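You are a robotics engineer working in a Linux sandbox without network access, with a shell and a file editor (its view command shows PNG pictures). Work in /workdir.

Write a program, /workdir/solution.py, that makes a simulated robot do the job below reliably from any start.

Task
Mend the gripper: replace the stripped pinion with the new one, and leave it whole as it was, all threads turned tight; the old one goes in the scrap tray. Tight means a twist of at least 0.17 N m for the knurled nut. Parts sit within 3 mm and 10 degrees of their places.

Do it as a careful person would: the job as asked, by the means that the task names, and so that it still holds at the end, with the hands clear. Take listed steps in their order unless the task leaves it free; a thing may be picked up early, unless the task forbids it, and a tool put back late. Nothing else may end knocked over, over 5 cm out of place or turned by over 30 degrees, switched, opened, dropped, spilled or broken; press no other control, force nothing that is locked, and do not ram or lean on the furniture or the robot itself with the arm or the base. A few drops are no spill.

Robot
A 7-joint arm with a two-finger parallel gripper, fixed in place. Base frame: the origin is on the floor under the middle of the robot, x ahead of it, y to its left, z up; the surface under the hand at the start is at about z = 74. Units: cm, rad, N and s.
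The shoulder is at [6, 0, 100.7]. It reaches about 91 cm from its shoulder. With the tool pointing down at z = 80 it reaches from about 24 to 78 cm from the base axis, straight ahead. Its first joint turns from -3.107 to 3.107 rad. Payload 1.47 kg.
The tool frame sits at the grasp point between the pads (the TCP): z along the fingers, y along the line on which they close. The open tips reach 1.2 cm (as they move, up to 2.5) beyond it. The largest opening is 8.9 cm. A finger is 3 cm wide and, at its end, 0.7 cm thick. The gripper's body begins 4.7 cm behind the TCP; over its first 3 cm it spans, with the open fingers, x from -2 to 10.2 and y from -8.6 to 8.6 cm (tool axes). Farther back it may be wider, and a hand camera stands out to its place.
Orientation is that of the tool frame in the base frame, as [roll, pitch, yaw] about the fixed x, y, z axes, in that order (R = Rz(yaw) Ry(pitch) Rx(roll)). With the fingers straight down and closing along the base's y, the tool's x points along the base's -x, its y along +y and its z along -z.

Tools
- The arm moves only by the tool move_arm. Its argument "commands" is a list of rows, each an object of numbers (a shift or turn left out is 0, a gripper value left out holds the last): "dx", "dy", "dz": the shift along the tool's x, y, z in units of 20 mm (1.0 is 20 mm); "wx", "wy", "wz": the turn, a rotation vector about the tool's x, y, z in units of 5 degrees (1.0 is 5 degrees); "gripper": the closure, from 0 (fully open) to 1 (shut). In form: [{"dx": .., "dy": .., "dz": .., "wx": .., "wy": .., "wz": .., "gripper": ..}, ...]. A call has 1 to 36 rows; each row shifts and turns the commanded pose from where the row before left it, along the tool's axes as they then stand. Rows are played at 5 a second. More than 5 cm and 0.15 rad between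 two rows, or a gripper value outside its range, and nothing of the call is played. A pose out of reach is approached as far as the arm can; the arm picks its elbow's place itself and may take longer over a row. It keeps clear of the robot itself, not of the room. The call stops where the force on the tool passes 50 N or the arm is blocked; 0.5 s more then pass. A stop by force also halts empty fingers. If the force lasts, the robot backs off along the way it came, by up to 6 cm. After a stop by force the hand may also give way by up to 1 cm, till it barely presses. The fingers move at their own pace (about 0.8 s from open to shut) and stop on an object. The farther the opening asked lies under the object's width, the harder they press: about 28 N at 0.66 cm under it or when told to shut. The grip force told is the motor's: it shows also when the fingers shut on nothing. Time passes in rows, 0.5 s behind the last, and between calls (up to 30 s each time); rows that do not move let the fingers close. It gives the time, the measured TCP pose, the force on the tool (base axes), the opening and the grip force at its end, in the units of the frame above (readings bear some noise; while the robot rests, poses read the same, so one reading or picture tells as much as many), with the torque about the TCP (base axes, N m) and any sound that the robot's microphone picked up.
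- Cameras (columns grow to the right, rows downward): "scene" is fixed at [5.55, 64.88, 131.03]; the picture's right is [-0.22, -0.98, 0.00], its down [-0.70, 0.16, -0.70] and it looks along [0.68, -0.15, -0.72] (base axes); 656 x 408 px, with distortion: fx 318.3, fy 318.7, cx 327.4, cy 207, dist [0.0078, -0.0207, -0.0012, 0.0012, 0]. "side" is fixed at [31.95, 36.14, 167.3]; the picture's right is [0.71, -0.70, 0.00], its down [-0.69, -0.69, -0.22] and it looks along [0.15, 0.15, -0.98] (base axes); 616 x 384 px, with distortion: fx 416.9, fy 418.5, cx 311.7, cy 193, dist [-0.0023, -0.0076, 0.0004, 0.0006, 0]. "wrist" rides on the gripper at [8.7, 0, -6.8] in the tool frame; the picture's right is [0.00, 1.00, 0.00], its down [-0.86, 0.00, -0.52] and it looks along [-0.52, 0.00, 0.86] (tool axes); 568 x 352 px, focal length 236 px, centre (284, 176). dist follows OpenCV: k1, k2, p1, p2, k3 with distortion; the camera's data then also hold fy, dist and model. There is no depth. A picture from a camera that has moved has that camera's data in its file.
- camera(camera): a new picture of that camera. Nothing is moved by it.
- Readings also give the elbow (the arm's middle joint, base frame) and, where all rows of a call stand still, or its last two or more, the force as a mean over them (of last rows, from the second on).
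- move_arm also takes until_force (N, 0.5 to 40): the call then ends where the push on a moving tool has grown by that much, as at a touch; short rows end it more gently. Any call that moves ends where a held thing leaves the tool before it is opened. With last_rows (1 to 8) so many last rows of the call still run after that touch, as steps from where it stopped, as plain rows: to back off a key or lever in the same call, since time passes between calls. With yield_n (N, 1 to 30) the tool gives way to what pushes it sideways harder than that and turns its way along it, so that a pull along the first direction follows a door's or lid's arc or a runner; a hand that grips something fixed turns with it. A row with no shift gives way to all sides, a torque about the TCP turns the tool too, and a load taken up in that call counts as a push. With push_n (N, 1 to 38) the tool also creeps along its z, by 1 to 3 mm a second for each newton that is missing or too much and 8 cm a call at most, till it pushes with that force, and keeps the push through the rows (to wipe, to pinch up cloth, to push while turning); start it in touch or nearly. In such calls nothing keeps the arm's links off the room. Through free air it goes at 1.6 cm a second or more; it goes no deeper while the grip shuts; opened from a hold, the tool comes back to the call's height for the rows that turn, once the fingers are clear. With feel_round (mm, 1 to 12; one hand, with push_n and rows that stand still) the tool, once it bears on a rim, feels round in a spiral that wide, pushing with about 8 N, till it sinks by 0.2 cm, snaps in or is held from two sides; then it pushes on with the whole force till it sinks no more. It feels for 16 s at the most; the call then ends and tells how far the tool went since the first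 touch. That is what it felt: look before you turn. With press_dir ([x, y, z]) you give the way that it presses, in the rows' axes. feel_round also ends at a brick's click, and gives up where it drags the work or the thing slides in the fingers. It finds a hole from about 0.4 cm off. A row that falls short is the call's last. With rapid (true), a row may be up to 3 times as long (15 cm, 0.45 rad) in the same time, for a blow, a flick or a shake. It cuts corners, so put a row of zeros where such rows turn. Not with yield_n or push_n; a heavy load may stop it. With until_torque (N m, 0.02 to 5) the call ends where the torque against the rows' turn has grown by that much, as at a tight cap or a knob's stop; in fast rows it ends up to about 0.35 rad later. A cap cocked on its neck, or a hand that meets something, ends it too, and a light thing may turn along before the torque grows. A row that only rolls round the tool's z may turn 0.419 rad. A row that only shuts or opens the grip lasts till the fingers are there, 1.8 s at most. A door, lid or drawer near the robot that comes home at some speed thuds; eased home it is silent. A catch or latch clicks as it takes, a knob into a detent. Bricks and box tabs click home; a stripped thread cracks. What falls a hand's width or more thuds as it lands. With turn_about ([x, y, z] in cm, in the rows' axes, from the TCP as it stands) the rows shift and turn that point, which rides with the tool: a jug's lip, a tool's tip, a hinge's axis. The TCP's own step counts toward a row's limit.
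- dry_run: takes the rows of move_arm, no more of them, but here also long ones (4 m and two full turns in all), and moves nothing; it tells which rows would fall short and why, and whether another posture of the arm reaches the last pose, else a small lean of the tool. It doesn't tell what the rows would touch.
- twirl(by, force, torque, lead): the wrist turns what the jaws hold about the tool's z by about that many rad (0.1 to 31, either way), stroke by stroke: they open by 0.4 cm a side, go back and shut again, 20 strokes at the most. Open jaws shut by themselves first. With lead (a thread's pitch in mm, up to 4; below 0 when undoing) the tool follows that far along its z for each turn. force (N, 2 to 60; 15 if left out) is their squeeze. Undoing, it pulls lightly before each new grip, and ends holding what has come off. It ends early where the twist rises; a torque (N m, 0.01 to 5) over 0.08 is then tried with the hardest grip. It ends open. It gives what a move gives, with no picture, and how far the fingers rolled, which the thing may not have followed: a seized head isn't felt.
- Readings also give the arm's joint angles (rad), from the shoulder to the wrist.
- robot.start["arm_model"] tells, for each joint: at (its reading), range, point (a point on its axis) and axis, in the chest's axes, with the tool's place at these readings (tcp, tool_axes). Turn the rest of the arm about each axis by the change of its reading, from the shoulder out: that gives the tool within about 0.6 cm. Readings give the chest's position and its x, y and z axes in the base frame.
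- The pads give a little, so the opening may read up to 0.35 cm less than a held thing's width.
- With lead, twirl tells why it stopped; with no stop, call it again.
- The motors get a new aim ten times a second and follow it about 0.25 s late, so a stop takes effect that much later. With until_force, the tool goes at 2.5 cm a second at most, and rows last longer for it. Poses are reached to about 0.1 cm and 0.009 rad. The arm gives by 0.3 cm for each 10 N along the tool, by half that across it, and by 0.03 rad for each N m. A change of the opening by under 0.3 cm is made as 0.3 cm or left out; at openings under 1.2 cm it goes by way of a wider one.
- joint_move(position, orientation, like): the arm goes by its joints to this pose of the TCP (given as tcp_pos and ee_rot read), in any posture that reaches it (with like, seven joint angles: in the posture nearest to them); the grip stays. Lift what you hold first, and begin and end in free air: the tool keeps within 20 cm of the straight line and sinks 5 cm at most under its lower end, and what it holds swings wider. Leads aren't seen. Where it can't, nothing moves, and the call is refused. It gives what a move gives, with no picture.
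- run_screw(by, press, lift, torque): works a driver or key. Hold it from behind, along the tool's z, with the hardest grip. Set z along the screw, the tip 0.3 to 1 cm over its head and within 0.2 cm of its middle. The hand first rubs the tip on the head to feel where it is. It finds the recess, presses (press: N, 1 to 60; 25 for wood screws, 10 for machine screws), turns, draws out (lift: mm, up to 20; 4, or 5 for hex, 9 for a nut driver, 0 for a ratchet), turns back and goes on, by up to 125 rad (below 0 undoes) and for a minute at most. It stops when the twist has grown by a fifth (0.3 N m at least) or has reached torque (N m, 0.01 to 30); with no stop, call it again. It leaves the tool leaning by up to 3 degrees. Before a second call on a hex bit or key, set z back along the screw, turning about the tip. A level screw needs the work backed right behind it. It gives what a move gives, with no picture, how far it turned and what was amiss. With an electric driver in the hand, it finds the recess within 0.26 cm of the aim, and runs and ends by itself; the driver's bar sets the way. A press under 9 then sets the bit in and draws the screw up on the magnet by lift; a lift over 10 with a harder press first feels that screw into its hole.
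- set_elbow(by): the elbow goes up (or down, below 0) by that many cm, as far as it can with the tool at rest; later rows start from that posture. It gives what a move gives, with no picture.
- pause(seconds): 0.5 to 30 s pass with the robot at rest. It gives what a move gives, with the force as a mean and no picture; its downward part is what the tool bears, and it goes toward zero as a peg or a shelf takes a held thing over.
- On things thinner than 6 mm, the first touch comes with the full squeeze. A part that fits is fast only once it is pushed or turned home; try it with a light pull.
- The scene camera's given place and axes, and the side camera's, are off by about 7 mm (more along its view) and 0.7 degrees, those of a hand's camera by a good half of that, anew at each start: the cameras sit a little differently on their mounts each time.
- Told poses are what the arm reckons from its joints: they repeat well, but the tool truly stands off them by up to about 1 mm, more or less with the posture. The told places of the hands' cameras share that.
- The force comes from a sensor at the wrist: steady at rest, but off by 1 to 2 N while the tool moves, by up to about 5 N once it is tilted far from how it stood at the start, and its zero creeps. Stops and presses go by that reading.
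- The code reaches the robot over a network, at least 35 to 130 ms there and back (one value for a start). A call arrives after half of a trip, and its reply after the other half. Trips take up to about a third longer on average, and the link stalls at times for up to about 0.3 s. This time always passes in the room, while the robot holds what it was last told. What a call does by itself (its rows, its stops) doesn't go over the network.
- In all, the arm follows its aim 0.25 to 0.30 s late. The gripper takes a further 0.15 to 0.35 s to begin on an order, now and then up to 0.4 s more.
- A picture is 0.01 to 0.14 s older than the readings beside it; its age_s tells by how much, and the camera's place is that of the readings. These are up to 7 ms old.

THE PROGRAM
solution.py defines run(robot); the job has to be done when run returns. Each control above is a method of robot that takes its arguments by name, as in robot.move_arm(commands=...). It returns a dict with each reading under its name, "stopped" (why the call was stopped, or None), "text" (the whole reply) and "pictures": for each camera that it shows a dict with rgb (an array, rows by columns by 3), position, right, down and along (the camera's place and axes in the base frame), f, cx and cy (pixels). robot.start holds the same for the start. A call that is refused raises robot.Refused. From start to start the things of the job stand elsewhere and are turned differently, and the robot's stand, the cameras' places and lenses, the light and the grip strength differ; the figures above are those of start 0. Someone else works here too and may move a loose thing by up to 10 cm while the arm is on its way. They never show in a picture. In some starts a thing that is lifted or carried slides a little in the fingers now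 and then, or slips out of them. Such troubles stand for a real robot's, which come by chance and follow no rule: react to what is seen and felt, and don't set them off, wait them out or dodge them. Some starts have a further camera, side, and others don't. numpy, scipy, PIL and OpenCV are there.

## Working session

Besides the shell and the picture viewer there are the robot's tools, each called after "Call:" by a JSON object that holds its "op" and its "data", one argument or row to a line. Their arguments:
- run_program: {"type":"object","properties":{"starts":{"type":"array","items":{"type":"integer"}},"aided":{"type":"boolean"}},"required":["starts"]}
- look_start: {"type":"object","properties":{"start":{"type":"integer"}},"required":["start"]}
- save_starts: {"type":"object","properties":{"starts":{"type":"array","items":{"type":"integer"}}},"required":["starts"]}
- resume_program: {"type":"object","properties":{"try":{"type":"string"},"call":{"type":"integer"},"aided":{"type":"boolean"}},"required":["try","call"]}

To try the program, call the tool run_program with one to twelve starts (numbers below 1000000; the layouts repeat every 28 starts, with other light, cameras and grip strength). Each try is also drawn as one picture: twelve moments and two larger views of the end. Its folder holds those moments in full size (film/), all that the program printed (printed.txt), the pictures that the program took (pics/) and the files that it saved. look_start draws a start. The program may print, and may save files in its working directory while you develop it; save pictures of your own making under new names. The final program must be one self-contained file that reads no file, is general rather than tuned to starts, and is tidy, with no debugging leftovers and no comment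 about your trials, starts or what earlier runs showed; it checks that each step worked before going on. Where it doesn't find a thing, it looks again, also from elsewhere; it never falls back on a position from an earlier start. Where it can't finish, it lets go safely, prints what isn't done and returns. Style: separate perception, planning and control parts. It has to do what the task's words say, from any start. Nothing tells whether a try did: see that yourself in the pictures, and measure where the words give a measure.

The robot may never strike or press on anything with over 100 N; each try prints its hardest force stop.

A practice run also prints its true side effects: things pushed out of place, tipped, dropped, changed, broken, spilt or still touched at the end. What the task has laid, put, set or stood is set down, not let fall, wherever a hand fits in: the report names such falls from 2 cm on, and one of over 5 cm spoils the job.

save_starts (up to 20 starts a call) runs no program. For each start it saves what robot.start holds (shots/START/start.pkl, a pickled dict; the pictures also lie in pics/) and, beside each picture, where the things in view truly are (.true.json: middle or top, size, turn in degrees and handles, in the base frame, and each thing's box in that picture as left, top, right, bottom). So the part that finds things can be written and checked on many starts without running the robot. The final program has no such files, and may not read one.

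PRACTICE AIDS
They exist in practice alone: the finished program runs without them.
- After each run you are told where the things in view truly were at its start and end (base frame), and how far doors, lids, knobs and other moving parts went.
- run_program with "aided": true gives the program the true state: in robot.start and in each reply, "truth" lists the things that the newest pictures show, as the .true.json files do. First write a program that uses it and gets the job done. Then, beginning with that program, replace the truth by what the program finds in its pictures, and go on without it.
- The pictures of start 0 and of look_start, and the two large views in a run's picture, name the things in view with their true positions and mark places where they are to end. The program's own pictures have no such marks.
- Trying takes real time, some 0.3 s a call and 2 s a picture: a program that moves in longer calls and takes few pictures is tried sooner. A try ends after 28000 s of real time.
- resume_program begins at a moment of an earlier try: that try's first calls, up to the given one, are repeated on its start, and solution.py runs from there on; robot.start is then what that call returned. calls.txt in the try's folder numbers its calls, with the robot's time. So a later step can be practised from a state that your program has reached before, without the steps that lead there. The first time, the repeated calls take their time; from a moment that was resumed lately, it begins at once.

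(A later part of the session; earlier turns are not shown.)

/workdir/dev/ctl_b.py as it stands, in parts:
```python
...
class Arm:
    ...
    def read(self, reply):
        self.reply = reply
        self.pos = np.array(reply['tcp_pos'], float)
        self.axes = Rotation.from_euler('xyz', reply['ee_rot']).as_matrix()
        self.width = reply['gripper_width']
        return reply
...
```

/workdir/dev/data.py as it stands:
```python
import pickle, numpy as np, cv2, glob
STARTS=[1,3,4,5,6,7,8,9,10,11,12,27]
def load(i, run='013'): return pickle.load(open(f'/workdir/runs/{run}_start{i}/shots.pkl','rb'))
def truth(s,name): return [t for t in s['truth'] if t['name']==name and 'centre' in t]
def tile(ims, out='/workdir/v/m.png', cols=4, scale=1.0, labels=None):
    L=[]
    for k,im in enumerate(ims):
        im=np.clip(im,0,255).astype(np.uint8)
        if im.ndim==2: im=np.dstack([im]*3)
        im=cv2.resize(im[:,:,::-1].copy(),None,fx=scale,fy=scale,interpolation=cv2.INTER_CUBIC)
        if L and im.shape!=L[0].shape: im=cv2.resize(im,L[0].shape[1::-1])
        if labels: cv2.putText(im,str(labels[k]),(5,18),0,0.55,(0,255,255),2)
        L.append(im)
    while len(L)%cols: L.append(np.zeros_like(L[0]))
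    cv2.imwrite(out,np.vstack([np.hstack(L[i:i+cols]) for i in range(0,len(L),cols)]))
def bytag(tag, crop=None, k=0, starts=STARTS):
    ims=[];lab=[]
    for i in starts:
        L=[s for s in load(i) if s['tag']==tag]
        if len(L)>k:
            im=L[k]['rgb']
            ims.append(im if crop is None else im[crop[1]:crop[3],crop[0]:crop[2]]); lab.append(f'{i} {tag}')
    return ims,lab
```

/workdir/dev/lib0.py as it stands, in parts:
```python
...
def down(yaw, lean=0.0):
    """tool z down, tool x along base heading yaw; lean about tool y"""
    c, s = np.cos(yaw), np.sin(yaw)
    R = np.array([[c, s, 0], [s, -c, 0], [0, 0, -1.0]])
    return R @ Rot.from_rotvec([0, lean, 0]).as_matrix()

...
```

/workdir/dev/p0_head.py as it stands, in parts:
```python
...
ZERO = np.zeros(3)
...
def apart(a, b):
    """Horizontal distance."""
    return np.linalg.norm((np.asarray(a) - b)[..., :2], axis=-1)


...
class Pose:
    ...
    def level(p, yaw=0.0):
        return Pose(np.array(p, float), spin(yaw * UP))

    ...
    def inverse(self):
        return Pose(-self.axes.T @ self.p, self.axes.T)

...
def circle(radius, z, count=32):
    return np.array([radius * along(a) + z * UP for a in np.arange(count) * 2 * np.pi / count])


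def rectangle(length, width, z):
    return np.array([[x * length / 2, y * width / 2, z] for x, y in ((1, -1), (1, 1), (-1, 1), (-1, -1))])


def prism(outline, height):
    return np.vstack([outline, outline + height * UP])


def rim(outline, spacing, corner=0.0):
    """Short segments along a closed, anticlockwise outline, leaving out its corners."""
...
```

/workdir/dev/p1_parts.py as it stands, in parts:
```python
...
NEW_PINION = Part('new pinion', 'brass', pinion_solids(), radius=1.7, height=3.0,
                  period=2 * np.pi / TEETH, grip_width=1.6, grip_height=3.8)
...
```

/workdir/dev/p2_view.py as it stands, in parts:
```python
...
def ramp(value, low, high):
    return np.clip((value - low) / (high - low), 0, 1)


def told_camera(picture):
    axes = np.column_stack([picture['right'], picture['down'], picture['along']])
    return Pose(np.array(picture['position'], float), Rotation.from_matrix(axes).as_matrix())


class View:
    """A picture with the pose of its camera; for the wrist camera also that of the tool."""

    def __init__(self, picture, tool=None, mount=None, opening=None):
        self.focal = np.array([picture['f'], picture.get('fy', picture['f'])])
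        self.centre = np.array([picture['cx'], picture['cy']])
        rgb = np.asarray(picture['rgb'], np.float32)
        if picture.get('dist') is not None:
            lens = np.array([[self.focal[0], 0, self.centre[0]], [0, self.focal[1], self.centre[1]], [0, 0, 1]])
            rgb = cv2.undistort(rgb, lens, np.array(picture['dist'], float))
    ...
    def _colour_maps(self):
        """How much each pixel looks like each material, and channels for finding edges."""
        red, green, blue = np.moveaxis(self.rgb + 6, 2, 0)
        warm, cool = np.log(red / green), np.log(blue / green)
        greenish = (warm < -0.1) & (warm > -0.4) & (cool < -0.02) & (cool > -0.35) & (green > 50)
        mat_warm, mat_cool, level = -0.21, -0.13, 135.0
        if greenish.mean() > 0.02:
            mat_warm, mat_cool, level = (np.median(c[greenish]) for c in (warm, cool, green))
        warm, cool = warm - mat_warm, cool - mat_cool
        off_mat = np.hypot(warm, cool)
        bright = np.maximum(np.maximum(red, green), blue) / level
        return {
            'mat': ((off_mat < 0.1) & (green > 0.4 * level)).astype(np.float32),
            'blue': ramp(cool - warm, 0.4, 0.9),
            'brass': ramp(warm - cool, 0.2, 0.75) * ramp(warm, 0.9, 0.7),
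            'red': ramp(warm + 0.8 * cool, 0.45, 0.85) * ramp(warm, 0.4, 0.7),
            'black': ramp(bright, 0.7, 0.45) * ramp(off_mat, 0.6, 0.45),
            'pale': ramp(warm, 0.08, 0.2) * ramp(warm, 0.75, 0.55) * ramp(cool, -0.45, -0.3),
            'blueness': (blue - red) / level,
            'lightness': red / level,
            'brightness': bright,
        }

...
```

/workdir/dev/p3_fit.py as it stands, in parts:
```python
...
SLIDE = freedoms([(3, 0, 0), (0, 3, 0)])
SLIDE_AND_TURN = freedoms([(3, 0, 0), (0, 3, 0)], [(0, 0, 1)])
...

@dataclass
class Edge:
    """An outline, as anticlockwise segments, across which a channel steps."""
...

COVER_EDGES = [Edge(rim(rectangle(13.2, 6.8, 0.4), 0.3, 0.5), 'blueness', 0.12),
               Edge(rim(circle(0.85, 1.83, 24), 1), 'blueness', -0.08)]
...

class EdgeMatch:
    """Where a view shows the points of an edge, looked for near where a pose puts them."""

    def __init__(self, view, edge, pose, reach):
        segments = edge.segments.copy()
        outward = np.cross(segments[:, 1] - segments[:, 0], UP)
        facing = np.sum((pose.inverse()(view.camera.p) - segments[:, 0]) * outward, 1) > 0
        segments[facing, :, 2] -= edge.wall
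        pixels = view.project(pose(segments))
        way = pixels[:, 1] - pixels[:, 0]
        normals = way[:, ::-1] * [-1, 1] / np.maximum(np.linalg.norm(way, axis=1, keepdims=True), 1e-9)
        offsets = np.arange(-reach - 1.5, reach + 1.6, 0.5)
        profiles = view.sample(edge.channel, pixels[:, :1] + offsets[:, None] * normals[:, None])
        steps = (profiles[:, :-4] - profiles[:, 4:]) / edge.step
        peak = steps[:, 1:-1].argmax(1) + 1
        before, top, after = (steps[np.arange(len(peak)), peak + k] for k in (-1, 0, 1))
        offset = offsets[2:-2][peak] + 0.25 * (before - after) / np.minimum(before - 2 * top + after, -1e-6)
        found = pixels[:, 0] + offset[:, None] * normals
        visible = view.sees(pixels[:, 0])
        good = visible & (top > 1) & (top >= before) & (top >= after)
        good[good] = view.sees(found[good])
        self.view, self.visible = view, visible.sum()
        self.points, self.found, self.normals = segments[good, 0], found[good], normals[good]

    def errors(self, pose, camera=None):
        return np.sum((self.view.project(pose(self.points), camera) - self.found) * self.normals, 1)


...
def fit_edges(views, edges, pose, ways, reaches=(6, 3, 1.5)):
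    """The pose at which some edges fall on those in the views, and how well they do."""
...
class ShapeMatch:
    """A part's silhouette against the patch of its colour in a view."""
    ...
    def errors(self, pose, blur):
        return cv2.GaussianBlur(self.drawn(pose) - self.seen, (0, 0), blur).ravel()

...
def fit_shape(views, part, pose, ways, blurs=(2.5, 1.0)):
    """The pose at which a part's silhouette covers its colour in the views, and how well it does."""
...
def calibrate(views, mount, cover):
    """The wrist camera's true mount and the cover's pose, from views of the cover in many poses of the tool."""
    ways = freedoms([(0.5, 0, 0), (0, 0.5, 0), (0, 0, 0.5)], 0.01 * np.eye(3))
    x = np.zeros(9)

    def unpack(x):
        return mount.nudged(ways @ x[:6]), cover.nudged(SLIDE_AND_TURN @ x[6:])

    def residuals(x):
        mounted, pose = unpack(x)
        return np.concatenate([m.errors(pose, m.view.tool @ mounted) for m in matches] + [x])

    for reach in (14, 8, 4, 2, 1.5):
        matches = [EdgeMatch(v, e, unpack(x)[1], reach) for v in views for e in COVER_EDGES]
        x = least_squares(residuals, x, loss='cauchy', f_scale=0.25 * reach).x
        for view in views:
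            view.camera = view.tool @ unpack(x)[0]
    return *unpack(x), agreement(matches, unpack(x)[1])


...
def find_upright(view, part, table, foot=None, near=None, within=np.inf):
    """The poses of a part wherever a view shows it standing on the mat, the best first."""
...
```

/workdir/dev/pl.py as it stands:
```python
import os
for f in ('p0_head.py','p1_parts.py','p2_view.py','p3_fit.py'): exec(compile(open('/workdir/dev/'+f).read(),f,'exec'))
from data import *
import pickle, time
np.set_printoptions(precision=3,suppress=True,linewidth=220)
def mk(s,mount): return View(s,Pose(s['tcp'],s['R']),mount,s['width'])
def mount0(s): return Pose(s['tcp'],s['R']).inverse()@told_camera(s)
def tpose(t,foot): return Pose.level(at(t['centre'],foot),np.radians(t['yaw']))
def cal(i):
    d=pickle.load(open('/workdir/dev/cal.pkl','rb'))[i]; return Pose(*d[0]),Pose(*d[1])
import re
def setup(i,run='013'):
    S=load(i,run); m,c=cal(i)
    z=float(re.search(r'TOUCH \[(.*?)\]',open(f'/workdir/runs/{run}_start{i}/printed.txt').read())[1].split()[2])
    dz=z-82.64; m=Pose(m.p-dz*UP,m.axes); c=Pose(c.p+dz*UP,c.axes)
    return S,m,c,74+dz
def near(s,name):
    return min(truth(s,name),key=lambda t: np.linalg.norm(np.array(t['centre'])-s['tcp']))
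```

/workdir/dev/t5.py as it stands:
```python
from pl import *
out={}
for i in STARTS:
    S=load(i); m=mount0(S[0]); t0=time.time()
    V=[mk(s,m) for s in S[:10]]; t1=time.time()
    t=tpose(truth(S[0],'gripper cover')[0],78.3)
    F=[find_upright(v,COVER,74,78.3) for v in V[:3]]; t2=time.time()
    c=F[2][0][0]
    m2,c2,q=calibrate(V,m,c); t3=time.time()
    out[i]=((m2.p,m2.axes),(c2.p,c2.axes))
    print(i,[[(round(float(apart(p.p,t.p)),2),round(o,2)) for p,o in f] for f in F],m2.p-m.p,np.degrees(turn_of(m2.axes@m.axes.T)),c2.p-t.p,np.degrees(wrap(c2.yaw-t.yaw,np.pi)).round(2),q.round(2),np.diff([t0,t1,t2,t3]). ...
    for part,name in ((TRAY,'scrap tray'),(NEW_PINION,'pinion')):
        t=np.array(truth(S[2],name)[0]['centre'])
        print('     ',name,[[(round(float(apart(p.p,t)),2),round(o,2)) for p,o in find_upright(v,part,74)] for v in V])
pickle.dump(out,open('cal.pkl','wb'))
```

```bash
cd /workdir/dev; cat > t8.py <<'E'
from pl import *
from scipy.optimize import minimize
data=[]
for i in STARTS[:-1]:
    S,m,c,T=setup(i)
    for tag in ('pinion above','pinion near','pinion lifted'):
        s=[s for s in S if s['tag']==tag][-1]; v=mk(s,m); t=near(s,'pinion')
        if t['tilt']>1 or s['width']<1: continue
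        if tag=='pinion lifted':
            if i in (7,): continue
            g=[s for s in S if s['tag']=='pinion gripped'][-1]; foot=T+s['tcp'][2]-g['tcp'][2]
        else: foot=T
        p,o=fit_shape([v],NEW_PINION,tpose(t,foot),SLIDE_AND_TURN)
        data.append((i,tag,v,p))
# radii of the hub edges
for name,r0,step in (('outer',0.78,0.08),('bore',0.36,-0.08)):
    for r in np.arange(r0-0.08,r0+0.05,0.02):
        E=[Edge(rim(circle(r,3.0,24),1),'lightness',step)]
        out=[]
        for i,tag,v,p in data:
            p2,q=fit_edges([v],E,p,SLIDE,(3,1.5)); mm=EdgeMatch(v,E[0],p2,1.5); e=mm.errors(p2)
            out.append((q,np.median(e) if len(e) else 0,*(v.tool.axes.T@(p2.p-p.p))[:2],tag=='pinion lifted'))
        out=np.array(out); print(name,round(r,2),np.median(out[out[:,4]==0],0),np.median(out[out[:,4]==1],0))
def solids(a):
    w0,w1,w2,rt,rr,h,hub=a
    tooth=np.array([[1.05,-w0,0],[1.4,-w1,0],[rt,-w2,0],[rt,w2,0],[1.4,w1,0],[1.05,w0,0]])
    return [prism(Pose.level(ZERO,k*np.pi/6)(tooth),h) for k in range(12)]+[prism(circle(rr,0),h),prism(circle(hub,0),3.0)]
E=[Edge(rim(circle(0.76,3.0,24),1),'lightness',0.08),Edge(rim(circle(0.34,3.0,20),1),'lightness',-0.08)]
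M=[]
for i,tag,v,p in data:
    p2,q=fit_edges([v],E,p,SLIDE,(3,1.5)); M.append((ShapeMatch(v,NEW_PINION,p2),p2))
def res(a):
    NEW_PINION.solids=solids(a)
    return np.concatenate([m.errors(p,0.7) for m,p in M])
a0=np.array([0.24,0.22,0.07,1.7,1.12,0.9,0.8])
def jac(a): return np.column_stack([(res(a+d)-res(a-d))/0.04 for d in np.eye(7)*0.02])
r=least_squares(res,a0,jac,max_nfev=8); print(r.x,r.cost,0.5*np.sum(res(a0)**2))
E
python3 t8.py
```

```text
outer 0.7 [ 0.812 -0.238  0.011 -0.002  0.   ] [ 0.45  -0.226  0.034 -0.018  1.   ]
outer 0.72 [ 0.875 -0.028  0.031  0.001  0.   ] [ 0.5   -0.069  0.034 -0.007  1.   ]
outer 0.74 [0.896 0.149 0.044 0.001 0.   ] [ 0.519  0.056  0.059 -0.001  1.   ]
outer 0.76 [0.792 0.21  0.063 0.016 0.   ] [ 0.555  0.091  0.077 -0.042  1.   ]
outer 0.78 [0.708 0.245 0.09  0.001 0.   ] [ 0.5   -0.231  0.116  0.003  1.   ]
outer 0.8 [0.667 0.205 0.065 0.023 0.   ] [ 0.625 -0.279  0.141 -0.003  1.   ]
outer 0.82 [0.583 0.182 0.078 0.064 0.   ] [ 0.667 -0.055  0.139  0.001  1.   ]
bore 0.28 [ 0.812 -0.297  0.058 -0.001  0.   ] [ 0.667 -0.249  0.085  0.033  1.   ]
bore 0.3 [ 1.    -0.239  0.058 -0.01   0.   ] [ 0.75  -0.118  0.086  0.011  1.   ]
bore 0.32 [ 1.     0.007  0.047 -0.006  0.   ] [ 0.812 -0.116  0.071  0.002  1.   ]
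bore 0.34 [ 1.     0.242  0.034 -0.002  0.   ] [ 0.812 -0.022  0.045 -0.003  1.   ]
bore 0.36 [0.75  0.439 0.01  0.002 0.   ] [ 0.792  0.107  0.021 -0.008  1.   ]
bore 0.38 [ 0.583  0.429 -0.016 -0.004  0.   ] [ 0.729  0.269 -0.005 -0.012  1.   ]
bore 0.4 [ 0.458  0.338 -0.047 -0.001  0.   ] [ 0.521  0.445 -0.021 -0.022  1.   ]
[0.172 0.107 0.066 1.658 1.184 1.079 0.774] 340.69873 644.2784
```

```bash
cd /workdir; df -h . | tail -1; du -sh runs; python3 - <<'E'
import pickle,numpy as np,json,glob
s=pickle.load(open('shots/0/start.pkl','rb')); print(s.keys()); print(s['arm_model']); print({k:[x for x in v if x!='rgb'] for k,v in s['pictures'].items()})
E
grep -h "^spot" runs/013_start*/printed.txt | awk '{printf "%s ", $(NF-1)} END{print ""}'; grep -h STUCK runs/013_start*/printed.txt | sort | awk '{printf "%s %s %.2f; ", $2,$3,$NF}'; echo; grep -h -A1 STUCK runs/013_start9/printed.txt | cut -c1-700; grep -h twirl runs/013_start{3,9}/printed.txt | cut -c1-300; grep -h '!!' runs/013_start*/printed.txt | cut -c1-400
```

```text
/dev/vda        252G  2.4G   79G   3% /
944M	runs
dict_keys(['stopped', 'text', 'clock', 'tcp_pos', 'ee_rot', 'contact_force', 'torque', 'gripper_width', 'grasp_force', 'joint angles', 'elbow', 'chest position', 'chest axes', 'pictures', 'arm_model'])
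{'at': [0.63251, -0.06493, 0.00593, 1.97379, 0.0, 1.2329, -2.50315], 'range': [[-3.05433, 3.05433], [-2.02458, 2.05949], [-3.05433, 3.05433], [-0.05236, 3.15905], [-3.05433, 3.05433], [-1.65806, 3.10669], [-3.05433, 3.05433]], 'point': [[6.0, 0.0, 0.0], [6.0, 0.0, 0.0], [4.47, -1.12, 29.24], [8.67, 2.0, 29.58], [36.68, 22.79, 25.53], [36.68, 22.79, 25.53], [42.79, 27.31, 15.83]], 'axis': [[0.0, 0.0, 1.0], [-0.5912, 0.8065, 0.0], [-0.0523, -0.0384, 0.9979], [-0.596, 0.803, -0.0004], [0.7576, 0.5622, -0.3316], [-0.596, 0.803, -0.0003], [0.0001, -0.0003, -1.0]], 'slides': [False, False, False, False, False, False, False], 'tcp': [42.79, 27.31, 0.85], 'tool_axes': [[-1.0, 0.0, -0.0001], [0.0, 1.0, -0.0003], [0.0001, -0.0003, -1.0]]}
{'scene': ['position', 'right', 'down', 'along', 'f', 'cx', 'cy', 'fy', 'dist', 'model', 'age_s'], 'wrist': ['position', 'right', 'down', 'along', 'f', 'cx', 'cy', 'age_s'], 'side': ['position', 'right', 'down', 'along', 'f', 'cx', 'cy', 'fy', 'dist', 'model', 'age_s']}
8.593799 3.995349884033203 4.196899890899658 8.496899 4.0 4.196899890899658 8.59845 4.0 4.196899890899658 8.690699 4.0 3.995349884033203 8.5 4.199999809265137 3.995349884033203 4.196899890899658 8.492249 4.0 4.0 8.5 3.995349884033203 3.995349884033203 8.590699 4.0 4.0 8.593799 4.0 4.199999809265137 8.5 3.995349884033203 3.995349884033203 8.5 4.295350074768066 4.199999809265137 4.0 8.4922495 3.995349884033203 3.995349884033203 
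gripper cover 0.59; gripper cover 0.65; gripper cover 0.66; gripper cover 1.78; gripper cover 1.88; knurled nut 0.56; knurled nut 0.58; knurled nut 0.63; knurled nut 0.64; knurled nut 0.72; pinion 1.4500000000000028 1.45; pinion 1.5400000000000063 1.54; pinion 1.5499999999999972 1.55; pinion 2.3700000000000045 2.37; pinion 2.980000000000004 2.98; 
STUCK gripper cover 1.7800000000000011
clock: 308.4
--
STUCK knurled nut 0.6300000000000097
clock: 515.2
twirl [42.45, 47.88, 81.4] [3.14, -0.002, 0.611] [0.841, 0.613, 0.096, 1.642, -0.075, 0.89, 0.356] 3.63 6.144 4 the twist at the wrist rose to the torque asked for 435.2
twirl [42.59, 59.07, 81.43] [3.139, 0.01, 0.953] [0.92, 1.011, 0.19, 0.958, -0.173, 1.197, 0.134] 3.56 5.812 4 the twist at the wrist rose to the torque asked for 560.0
twirl [45.28, 43.69, 81.77] [3.138, 0.012, -1.906] [1.016, 0.565, -0.211, 1.724, 0.161, 0.859, 2.639] 3.55 20.001 7 None 422.7
twirl [45.26, 43.59, 81.43] [-3.136, 0.01, -1.293] [0.986, 0.565, -0.176, 1.731, 0.134, 0.846, 2.042] 3.52 9.076 5 the twist at the wrist rose to the torque asked for 467.4
twirl [39.06, 53.0, 81.32] [3.135, 0.005, -1.974] [1.215, 0.703, -0.265, 1.517, 0.22, 0.946, 2.855] 3.52 20.001 7 None 590.7
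twirl [39.06, 53.02, 81.3] [3.138, 0.021, -2.142] [1.234, 0.695, -0.284, 1.539, 0.23, 0.918, 3.018] 3.52 15.882 6 None 651.6
twirl [38.99, 53.02, 81.32] [-3.132, 0.009, -0.887] [1.047, 0.681, -0.044, 1.532, 0.04, 0.92, 1.874] 3.52 1.484 3 the twist at the wrist rose to the torque asked for 674.7
!! clock: 261.7
!! clock: 218.2
```

```bash
cd /workdir/dev; python3 - <<'E'
from data import *
ims=[];lab=[]
for i in (3,8):
    S=load(i)
    for tag in ('knurled nut parked','old on','old off','tray above','stripped pinion parked','nut set'):
        s=[s for s in S if s['tag']==tag][0]; ims.append(s['rgb']); lab.append(f'{i} {tag}')
tile(ims,cols=3,labels=lab)
E
```

```text
(no output)
```

View /workdir/v/m.png

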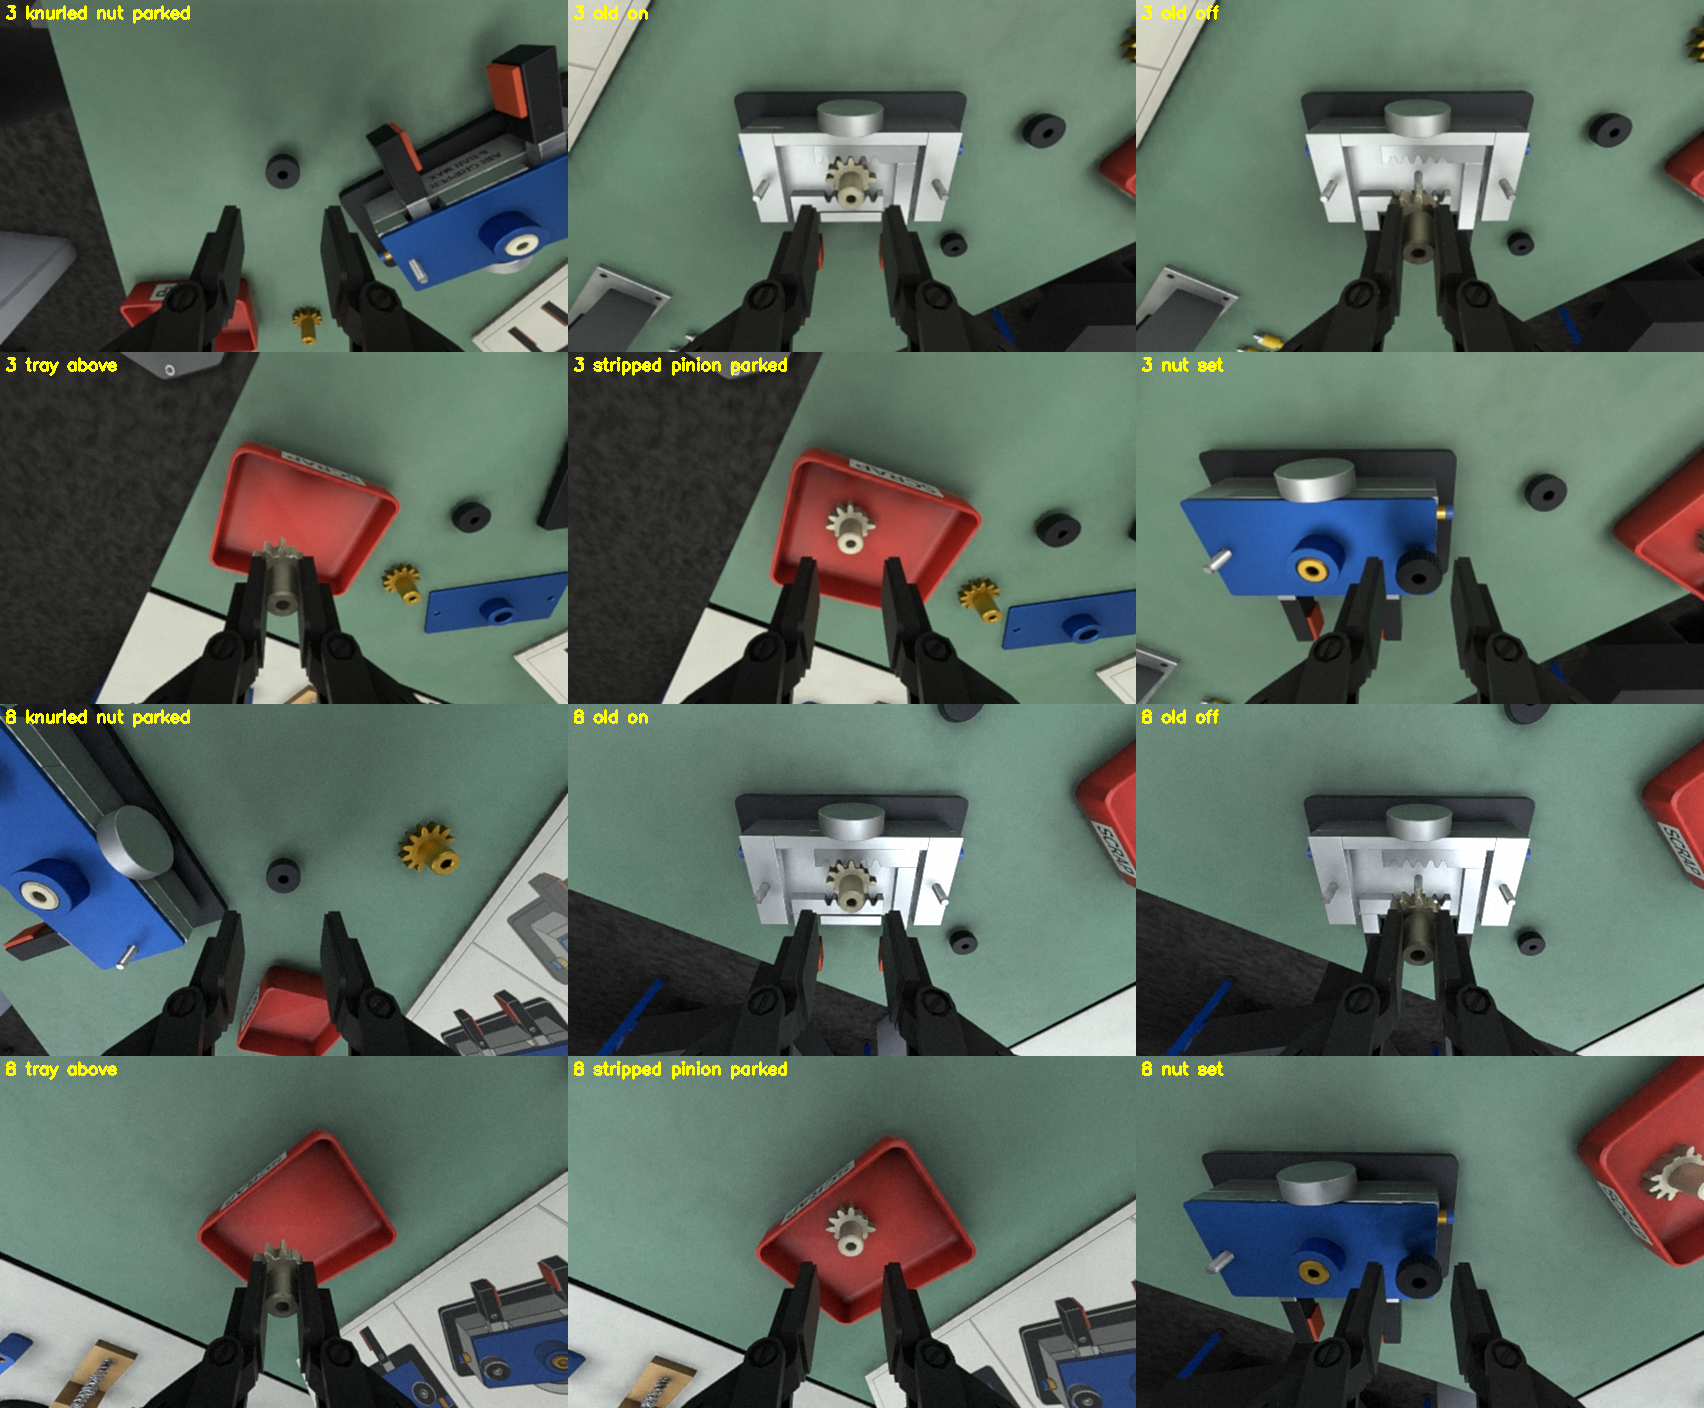

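```bash
cd /workdir/dev; mkdir -p old; cp p0_head.py p1_parts.py p2_view.py p3_fit.py pl.py old/
cat > p1_parts.py <<'E'


# ------------------------------------------------------------- the parts
# A part's own frame has its origin in the middle of its foot and z along its axis.
# The body's frame is that of the cover when it lies in place.

TABLE_Z = 74.0      # roughly; a touch measures it
BODY_TOP = 4.3      # over the table
PINION_SEAT = np.array([0.0, 0.0, -1.1])
NUT_SEATS = [np.array([5.6, 0.0, 0.4]), np.array([-5.6, 0.0, 0.4])]
STUD_LENGTH = 1.4   # over a nut's seat
THREAD_LENGTH = 0.6  # from a tight nut to a loose one
THREAD_PITCH = 0.1
TRAY_FLOOR = 0.4
TEETH = 12


@dataclass
class Edge:
    """An outline, as anticlockwise segments, across which a channel of a picture steps."""
    segments: np.ndarray
    channel: str
    step: float             # least step from outside to inside, with its sign
    wall: float = 0.0       # depth of the wall that hangs from it, if that counts as inside


@dataclass
class Part:
    name: str
    colour: str
    solids: list            # convex point sets that make up its shape
    edges: list
    radius: float
    height: float
    period: float = 0.0     # turn after which it looks the same; 0 if round
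    grip_width: float = 0.0
    grip_height: float = 0.0  # of the TCP over its foot


def pinion(name, colour):
    tooth = np.array([[1.1, -0.17, 0], [1.4, -0.12, 0], [1.67, -0.06, 0],
                      [1.67, 0.06, 0], [1.4, 0.12, 0], [1.1, 0.17, 0]])
    teeth = [prism(Pose.level(ZERO, k * 2 * np.pi / TEETH)(tooth), 1.05) for k in range(TEETH)]
    return Part(name, colour, teeth + [prism(circle(1.18, 0), 1.05), prism(circle(0.77, 0), 3.0)],
                [Edge(rim(circle(0.73, 3.0, 24), 1), 'lightness', 0.08),
                 Edge(rim(circle(0.32, 3.0, 20), 1), 'lightness', -0.08)],
                radius=1.7, height=3.0, period=2 * np.pi / TEETH, grip_width=1.6, grip_height=3.8)


NEW_PINION = pinion('new pinion', 'brass')
OLD_PINION = pinion('stripped pinion', 'cream')
NUT = Part('knurled nut', 'black', [prism(circle(1.2, 0.5), 1.0), prism(circle(0.6, 0), 0.5)],
           [Edge(rim(circle(1.2, 1.5), 1), 'brightness', -0.1, wall=1.0),
            Edge(rim(circle(0.36, 1.5, 20), 1), 'brightness', -0.03)],
           radius=1.2, height=1.5, grip_width=2.4, grip_height=2.75)
COVER = Part('cover', 'blue', [prism(rectangle(13.2, 6.8, 0), 0.4), prism(circle(1.4, 0), 1.8)],
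             [Edge(rim(rectangle(13.2, 6.8, 0.4), 0.3, 0.5), 'blueness', 0.12),
              Edge(rim(circle(0.85, 1.83, 24), 1), 'blueness', -0.08)],
             radius=7.4, height=1.8, period=np.pi, grip_width=2.8, grip_height=3.1)
TRAY = Part('scrap tray', 'red', [prism(rectangle(12, 10, 0), 2.8)], [], radius=7.8, height=2.8, period=np.pi)
BODY_EDGES = [Edge(rim(rectangle(13.2, 6.8, 0), 0.25, 0.2), 'lightness', 0.1)]
STUD_EDGES = [Edge(rim(circle(0.25, STUD_LENGTH, 16), 1), 'lightness', 0.1)]


# -------------------------------------------------------------- the hand
# The hand's frame is the tool's turned over, so that z is up when the fingers point down.

TURNED_OVER = np.diag([1.0, -1.0, -1.0])
WIDEST = 8.9


def finger_reach(opening):
    """How far the finger tips stand beyond the TCP."""
    return np.sqrt(5.5 ** 2 - (opening / 2 - 0.9) ** 2) - 3.01


def finger_solids(opening):
    """The fingers and their links."""
    inner, tip = opening / 2, -finger_reach(opening)
    sections = [[(inner, tip), (inner + 0.7, tip), (inner + 0.7, tip + 5.5), (inner, tip + 5.5)],
                [(inner + 0.4, tip + 2.0), (inner + 1.1, tip + 2.0), (inner + 1.1, tip + 6), (inner + 0.4, tip + 6)],
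                [(inner + 0.6, tip + 4.2), (inner + 1.8, tip + 4.2), (6.5, 7.0), (0.6, 7.0)]]
    return [np.array([[x, side * y, z] for x in (-1.5, 1.5) for y, z in section])
            for section in sections for side in (-1, 1)]
E
python3 - <<'E'
import re
s=open('p2_view.py').read()
s=s.replace("for the wrist camera also that of the tool","for the wrist camera also that of the hand").replace('tool','hand')
s=s.replace("""            'pale': ramp(warm, 0.08, 0.2) * ramp(warm, 0.75, 0.55) * ramp(cool, -0.45, -0.3),
""","""            'cream': ramp(warm - cool, 0.14, 0.26) * ramp(warm, 0.08, 0.18) * ramp(warm, 0.7, 0.55)
            * ramp(cool, -0.45, -0.3) * ramp(bright, 0.25, 0.4),
""")
open('p2_view.py','w').write(s)
s=open('p3_fit.py').read()
a=s.index('@dataclass\nclass Edge'); b=s.index('class EdgeMatch')
s=s[:a]+s[b:]
s=s.replace('COVER_EDGES','COVER.edges').replace('view.tool','view.hand').replace('poses of the tool','poses of the hand')
open('p3_fit.py','w').write(s)
s=open('pl.py').read()
s=s.replace("Pose(s['tcp'],s['R'])","Pose(s['tcp'],s['R']@TURNED_OVER)")
open('pl.py','w').write(s)
E
python3 t5.py | grep -v '^     ' | cut -c1-250
cat > t9.py <<'E'
from pl import *
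import json
for i in range(28):
    s=pickle.load(open(f'../shots/{i}/start.pkl','rb')); out=[]
    T=sum([json.load(open(f))['things'] for f in glob.glob(f'../shots/{i}/pics/*.true.json')],[])
    t=[np.array(t['centre']) for t in T if t['name']=='gripper cover']
    hand=Pose(np.array(s['tcp_pos']),Rotation.from_euler('xyz',s['ee_rot']).as_matrix()@TURNED_OVER)
    for n,p in s['pictures'].items():
        v=View(p,hand,hand.inverse()@told_camera(p),8.9) if n=='wrist' else View(p)
        out.append((n,[(round(float(apart(q.p,t[0])),1) if t else q.p,round(o,2)) for q,o in find_upright(v,COVER,74,78.3)]))
    print(i,t[:1],np.round(apart(t[0],[6,0,0])) if t else '',out)
E
python3 t9.py
```

```text
1 [[(0.79, 0.85)], [(0.8, 0.84)], [(0.67, 0.85)]] [-0.446 -0.214 -0.523] [-0.398  0.375  0.155] [ 0.014 -0.018  0.   ] -0.52 0.9 [0.14 0.07 0.21]
3 [[(0.33, 0.83), (27.78, 0.57)], [(0.27, 0.84)], [(0.35, 0.85)]] [-0.391 -0.004 -0.133] [-0.35  -0.307  0.345] [-0.002 -0.036  0.   ] 0.25 0.9 [0.12 0.12 0.16]
4 [[(0.61, 0.85)], [(0.62, 0.85)], [(0.46, 0.85)]] [ 0.315 -0.293 -0.213] [-0.307  0.354  0.233] [-0.002  0.089  0.   ] 0.12 0.9 [0.06 0.05 0.16]
5 [[(0.42, 0.84)], [(0.48, 0.85)], [(0.51, 0.85)]] [ 0.558 -0.134  0.196] [-0.231  0.318  0.423] [-0.013 -0.039  0.   ] 0.01 0.9 [0.06 0.08 0.16]
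6 [[(0.53, 0.84), (32.52, 0.61)], [(0.32, 0.85)], [(0.29, 0.83)]] [-0.09   0.215  0.315] [ 0.245 -0.062 -0.137] [-0.034 -0.078  0.   ] -0.11 0.9 [0.06 0.11 0.21]
7 [[(0.03, 0.82), (32.04, 0.55)], [(0.32, 0.83)], [(0.18, 0.82)]] [ 0.168 -0.086  0.458] [-0.13   0.161 -0.033] [-0.014  0.047  0.   ] -0.1 0.9 [0.06 0.11 0.17]
8 [[(0.2, 0.85)], [(0.17, 0.85)], [(0.13, 0.84)]] [-0.083 -0.091 -0.15 ] [0.067 0.07  0.577] [-0.044  0.015  0.   ] 0.11 0.9 [0.06 0.07 0.15]
9 [[(0.95, 0.84)], [(0.93, 0.85)], [(0.85, 0.84)]] [-0.436 -0.225 -0.221] [-0.239  0.755 -0.095] [0.086 0.011 0.   ] -0.09 0.89 [0.07 0.08 0.15]
10 [[(0.69, 0.83), (67.23, 0.56)], [(0.54, 0.85)], [(0.45, 0.83), (34.72, 0.58)]] [0.376 0.253 0.37 ] [ 0.314 -0.022 -0.123] [-0.075  0.028  0.   ] 0.32 0.9 [0.06 0.12 0.19]
11 [[(0.34, 0.83)], [(0.45, 0.85)], [(0.45, 0.83)]] [ 0.186 -0.232  0.41 ] [-0.041 -0.285  0.347] [-0.034 -0.012  0.   ] 0.67 0.9 [0.06 0.08 0.22]
12 [[(0.5, 0.83)], [(0.35, 0.85)], [(0.52, 0.85)]] [-0.247  0.545 -0.111] [-0.262 -0.268 -0.21 ] [-0.08   0.037  0.   ] -0.03 0.9 [0.06 0.07 0.17]
27 [[(0.57, 0.84)], [(0.61, 0.84)], [(0.35, 0.85)]] [-0.371  0.226 -0.572] [-0.333  0.464  0.461] [ 0.095 -0.013  0.   ] -0.21 0.89 [0.06 0.05 0.16]
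0 [array([35.5, 56.8, 79.2])] 64.0 [('scene', [(1.3, 0.83)]), ('wrist', [(0.6, 0.85)]), ('side', [(0.8, 0.84)])]
1 [array([30.2, 62.5, 79.2])] 67.0 [('scene', [(1.3, 0.84)]), ('wrist', [(0.5, 0.76), (33.6, 0.57)]), ('side', [(1.0, 0.83)])]
2 [array([38.2, 59.1, 79.2])] 67.0 [('scene', [(1.5, 0.84)]), ('wrist', []), ('side', [(1.3, 0.83)])]
3 [array([42.5, 53.5, 79.2])] 65.0 [('scene', [(0.5, 0.83)]), ('wrist', [(0.5, 0.76)]), ('side', [(0.9, 0.84)])]
4 [array([49.8, 15.4, 79.2])] 46.0 [('scene', [(1.8, 0.65)]), ('wrist', [(0.3, 0.84), (53.6, 0.59)]), ('side', [(0.7, 0.85)])]
5 [array([32. , 57.2, 79.2])] 63.0 [('scene', [(1.0, 0.84)]), ('wrist', []), ('side', [(0.8, 0.85)])]
6 [array([38.3, 37.4, 79.2])] 49.0 [('scene', [(1.0, 0.69)]), ('wrist', [(0.3, 0.83)]), ('side', [(0.4, 0.81)])]
7 [array([46.6, 33.9, 79.2])] 53.0 [('scene', [(2.3, 0.8)]), ('wrist', [(0.2, 0.78)]), ('side', [(0.5, 0.84)])]
8 [array([31.9, 46.7, 79.2])] 53.0 [('scene', [(0.8, 0.83)]), ('wrist', [(0.5, 0.84)]), ('side', [(0.7, 0.85)])]
9 [array([42.3, 48.4, 79.2])] 60.0 [('scene', [(0.6, 0.84)]), ('wrist', [(0.8, 0.83)]), ('side', [(0.7, 0.75), (50.5, 0.57)])]
10 [array([44.2, 41.7, 79.2])] 57.0 [('scene', [(0.8, 0.83)]), ('wrist', [(0.7, 0.81)]), ('side', [(1.2, 0.82)])]
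11 [array([44.4, 54.9, 79.2])] 67.0 [('scene', [(1.1, 0.84)]), ('wrist', [(0.4, 0.76)]), ('side', [(0.6, 0.84)])]
12 [array([54.1, 39.9, 79.2])] 62.0 [('scene', [(0.7, 0.83)]), ('wrist', [(0.8, 0.77)]), ('side', [(0.2, 0.85)])]
13 [array([37.9, 50.9, 79.2])] 60.0 [('scene', [(0.7, 0.83)]), ('wrist', [(42.9, 0.74), (1.5, 0.69)]), ('side', [(0.5, 0.84)])]
14 [array([44.4, 48.3, 79.2])] 62.0 [('scene', [(0.8, 0.82)]), ('wrist', [(0.3, 0.78), (49.9, 0.57), (21.6, 0.56)]), ('side', [(0.2, 0.84)])]
15 [array([51.3, 45.4, 79.2])] 64.0 [('scene', [(1.0, 0.82)]), ('wrist', [(1.3, 0.78)]), ('side', [(0.6, 0.84)])]
16 [array([49.1, 51.9, 79.2])] 67.0 [('scene', [(3.8, 0.58)]), ('wrist', [(0.4, 0.82), (24.2, 0.56)]), ('side', [(0.8, 0.84), (59.9, 0.55)])]
17 [array([39.2, 58.3, 79.2])] 67.0 [('scene', [(0.7, 0.84)]), ('wrist', []), ('side', [(0.5, 0.83), (52.8, 0.61)])]
18 [array([50. , 47.3, 79.2])] 65.0 [('scene', [(1.7, 0.68)]), ('wrist', [(0.3, 0.79)]), ('side', [(0.5, 0.84)])]
19 [array([45.5, 43.4, 79.2])] 59.0 [('scene', [(0.6, 0.82)]), ('wrist', [(0.3, 0.8)]), ('side', [(0.5, 0.83)])]
20 [array([40.8, 45. , 79.2])] 57.0 [('scene', [(1.3, 0.71)]), ('wrist', [(0.8, 0.83)]), ('side', [(0.4, 0.85), (51.9, 0.56)])]
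21 [array([47.3, 42.7, 79.2])] 59.0 [('scene', [(1.0, 0.82)]), ('wrist', [(0.9, 0.81)]), ('side', [(1.2, 0.84)])]
22 [array([24.7, 56.1, 79.2])] 59.0 [('scene', [(0.6, 0.83)]), ('wrist', [(0.4, 0.83)]), ('side', [(0.6, 0.84), (48.4, 0.71)])]
23 [array([41.5, 40.4, 79.2])] 54.0 [('scene', [(0.8, 0.8)]), ('wrist', [(0.4, 0.83)]), ('side', [(0.2, 0.83)])]
24 [array([33.7, 44.5, 79.2])] 52.0 [('scene', [(0.6, 0.85)]), ('wrist', [(0.2, 0.83)]), ('side', [(0.4, 0.84)])]
25 [array([36.7, 52.8, 79.2])] 61.0 [('scene', [(1.7, 0.85)]), ('wrist', [(1.1, 0.8)]), ('side', [(1.1, 0.85)])]
26 [array([31. , 59.5, 79.2])] 65.0 [('scene', [(0.4, 0.84)]), ('wrist', [(0.3, 0.79)]), ('side', [(0.6, 0.82)])]
27 [array([35.9, 58.2, 79.2])] 65.0 [('scene', [(0.6, 0.84)]), ('wrist', [(0.1, 0.74)]), ('side', [(0.8, 0.84)])]
```

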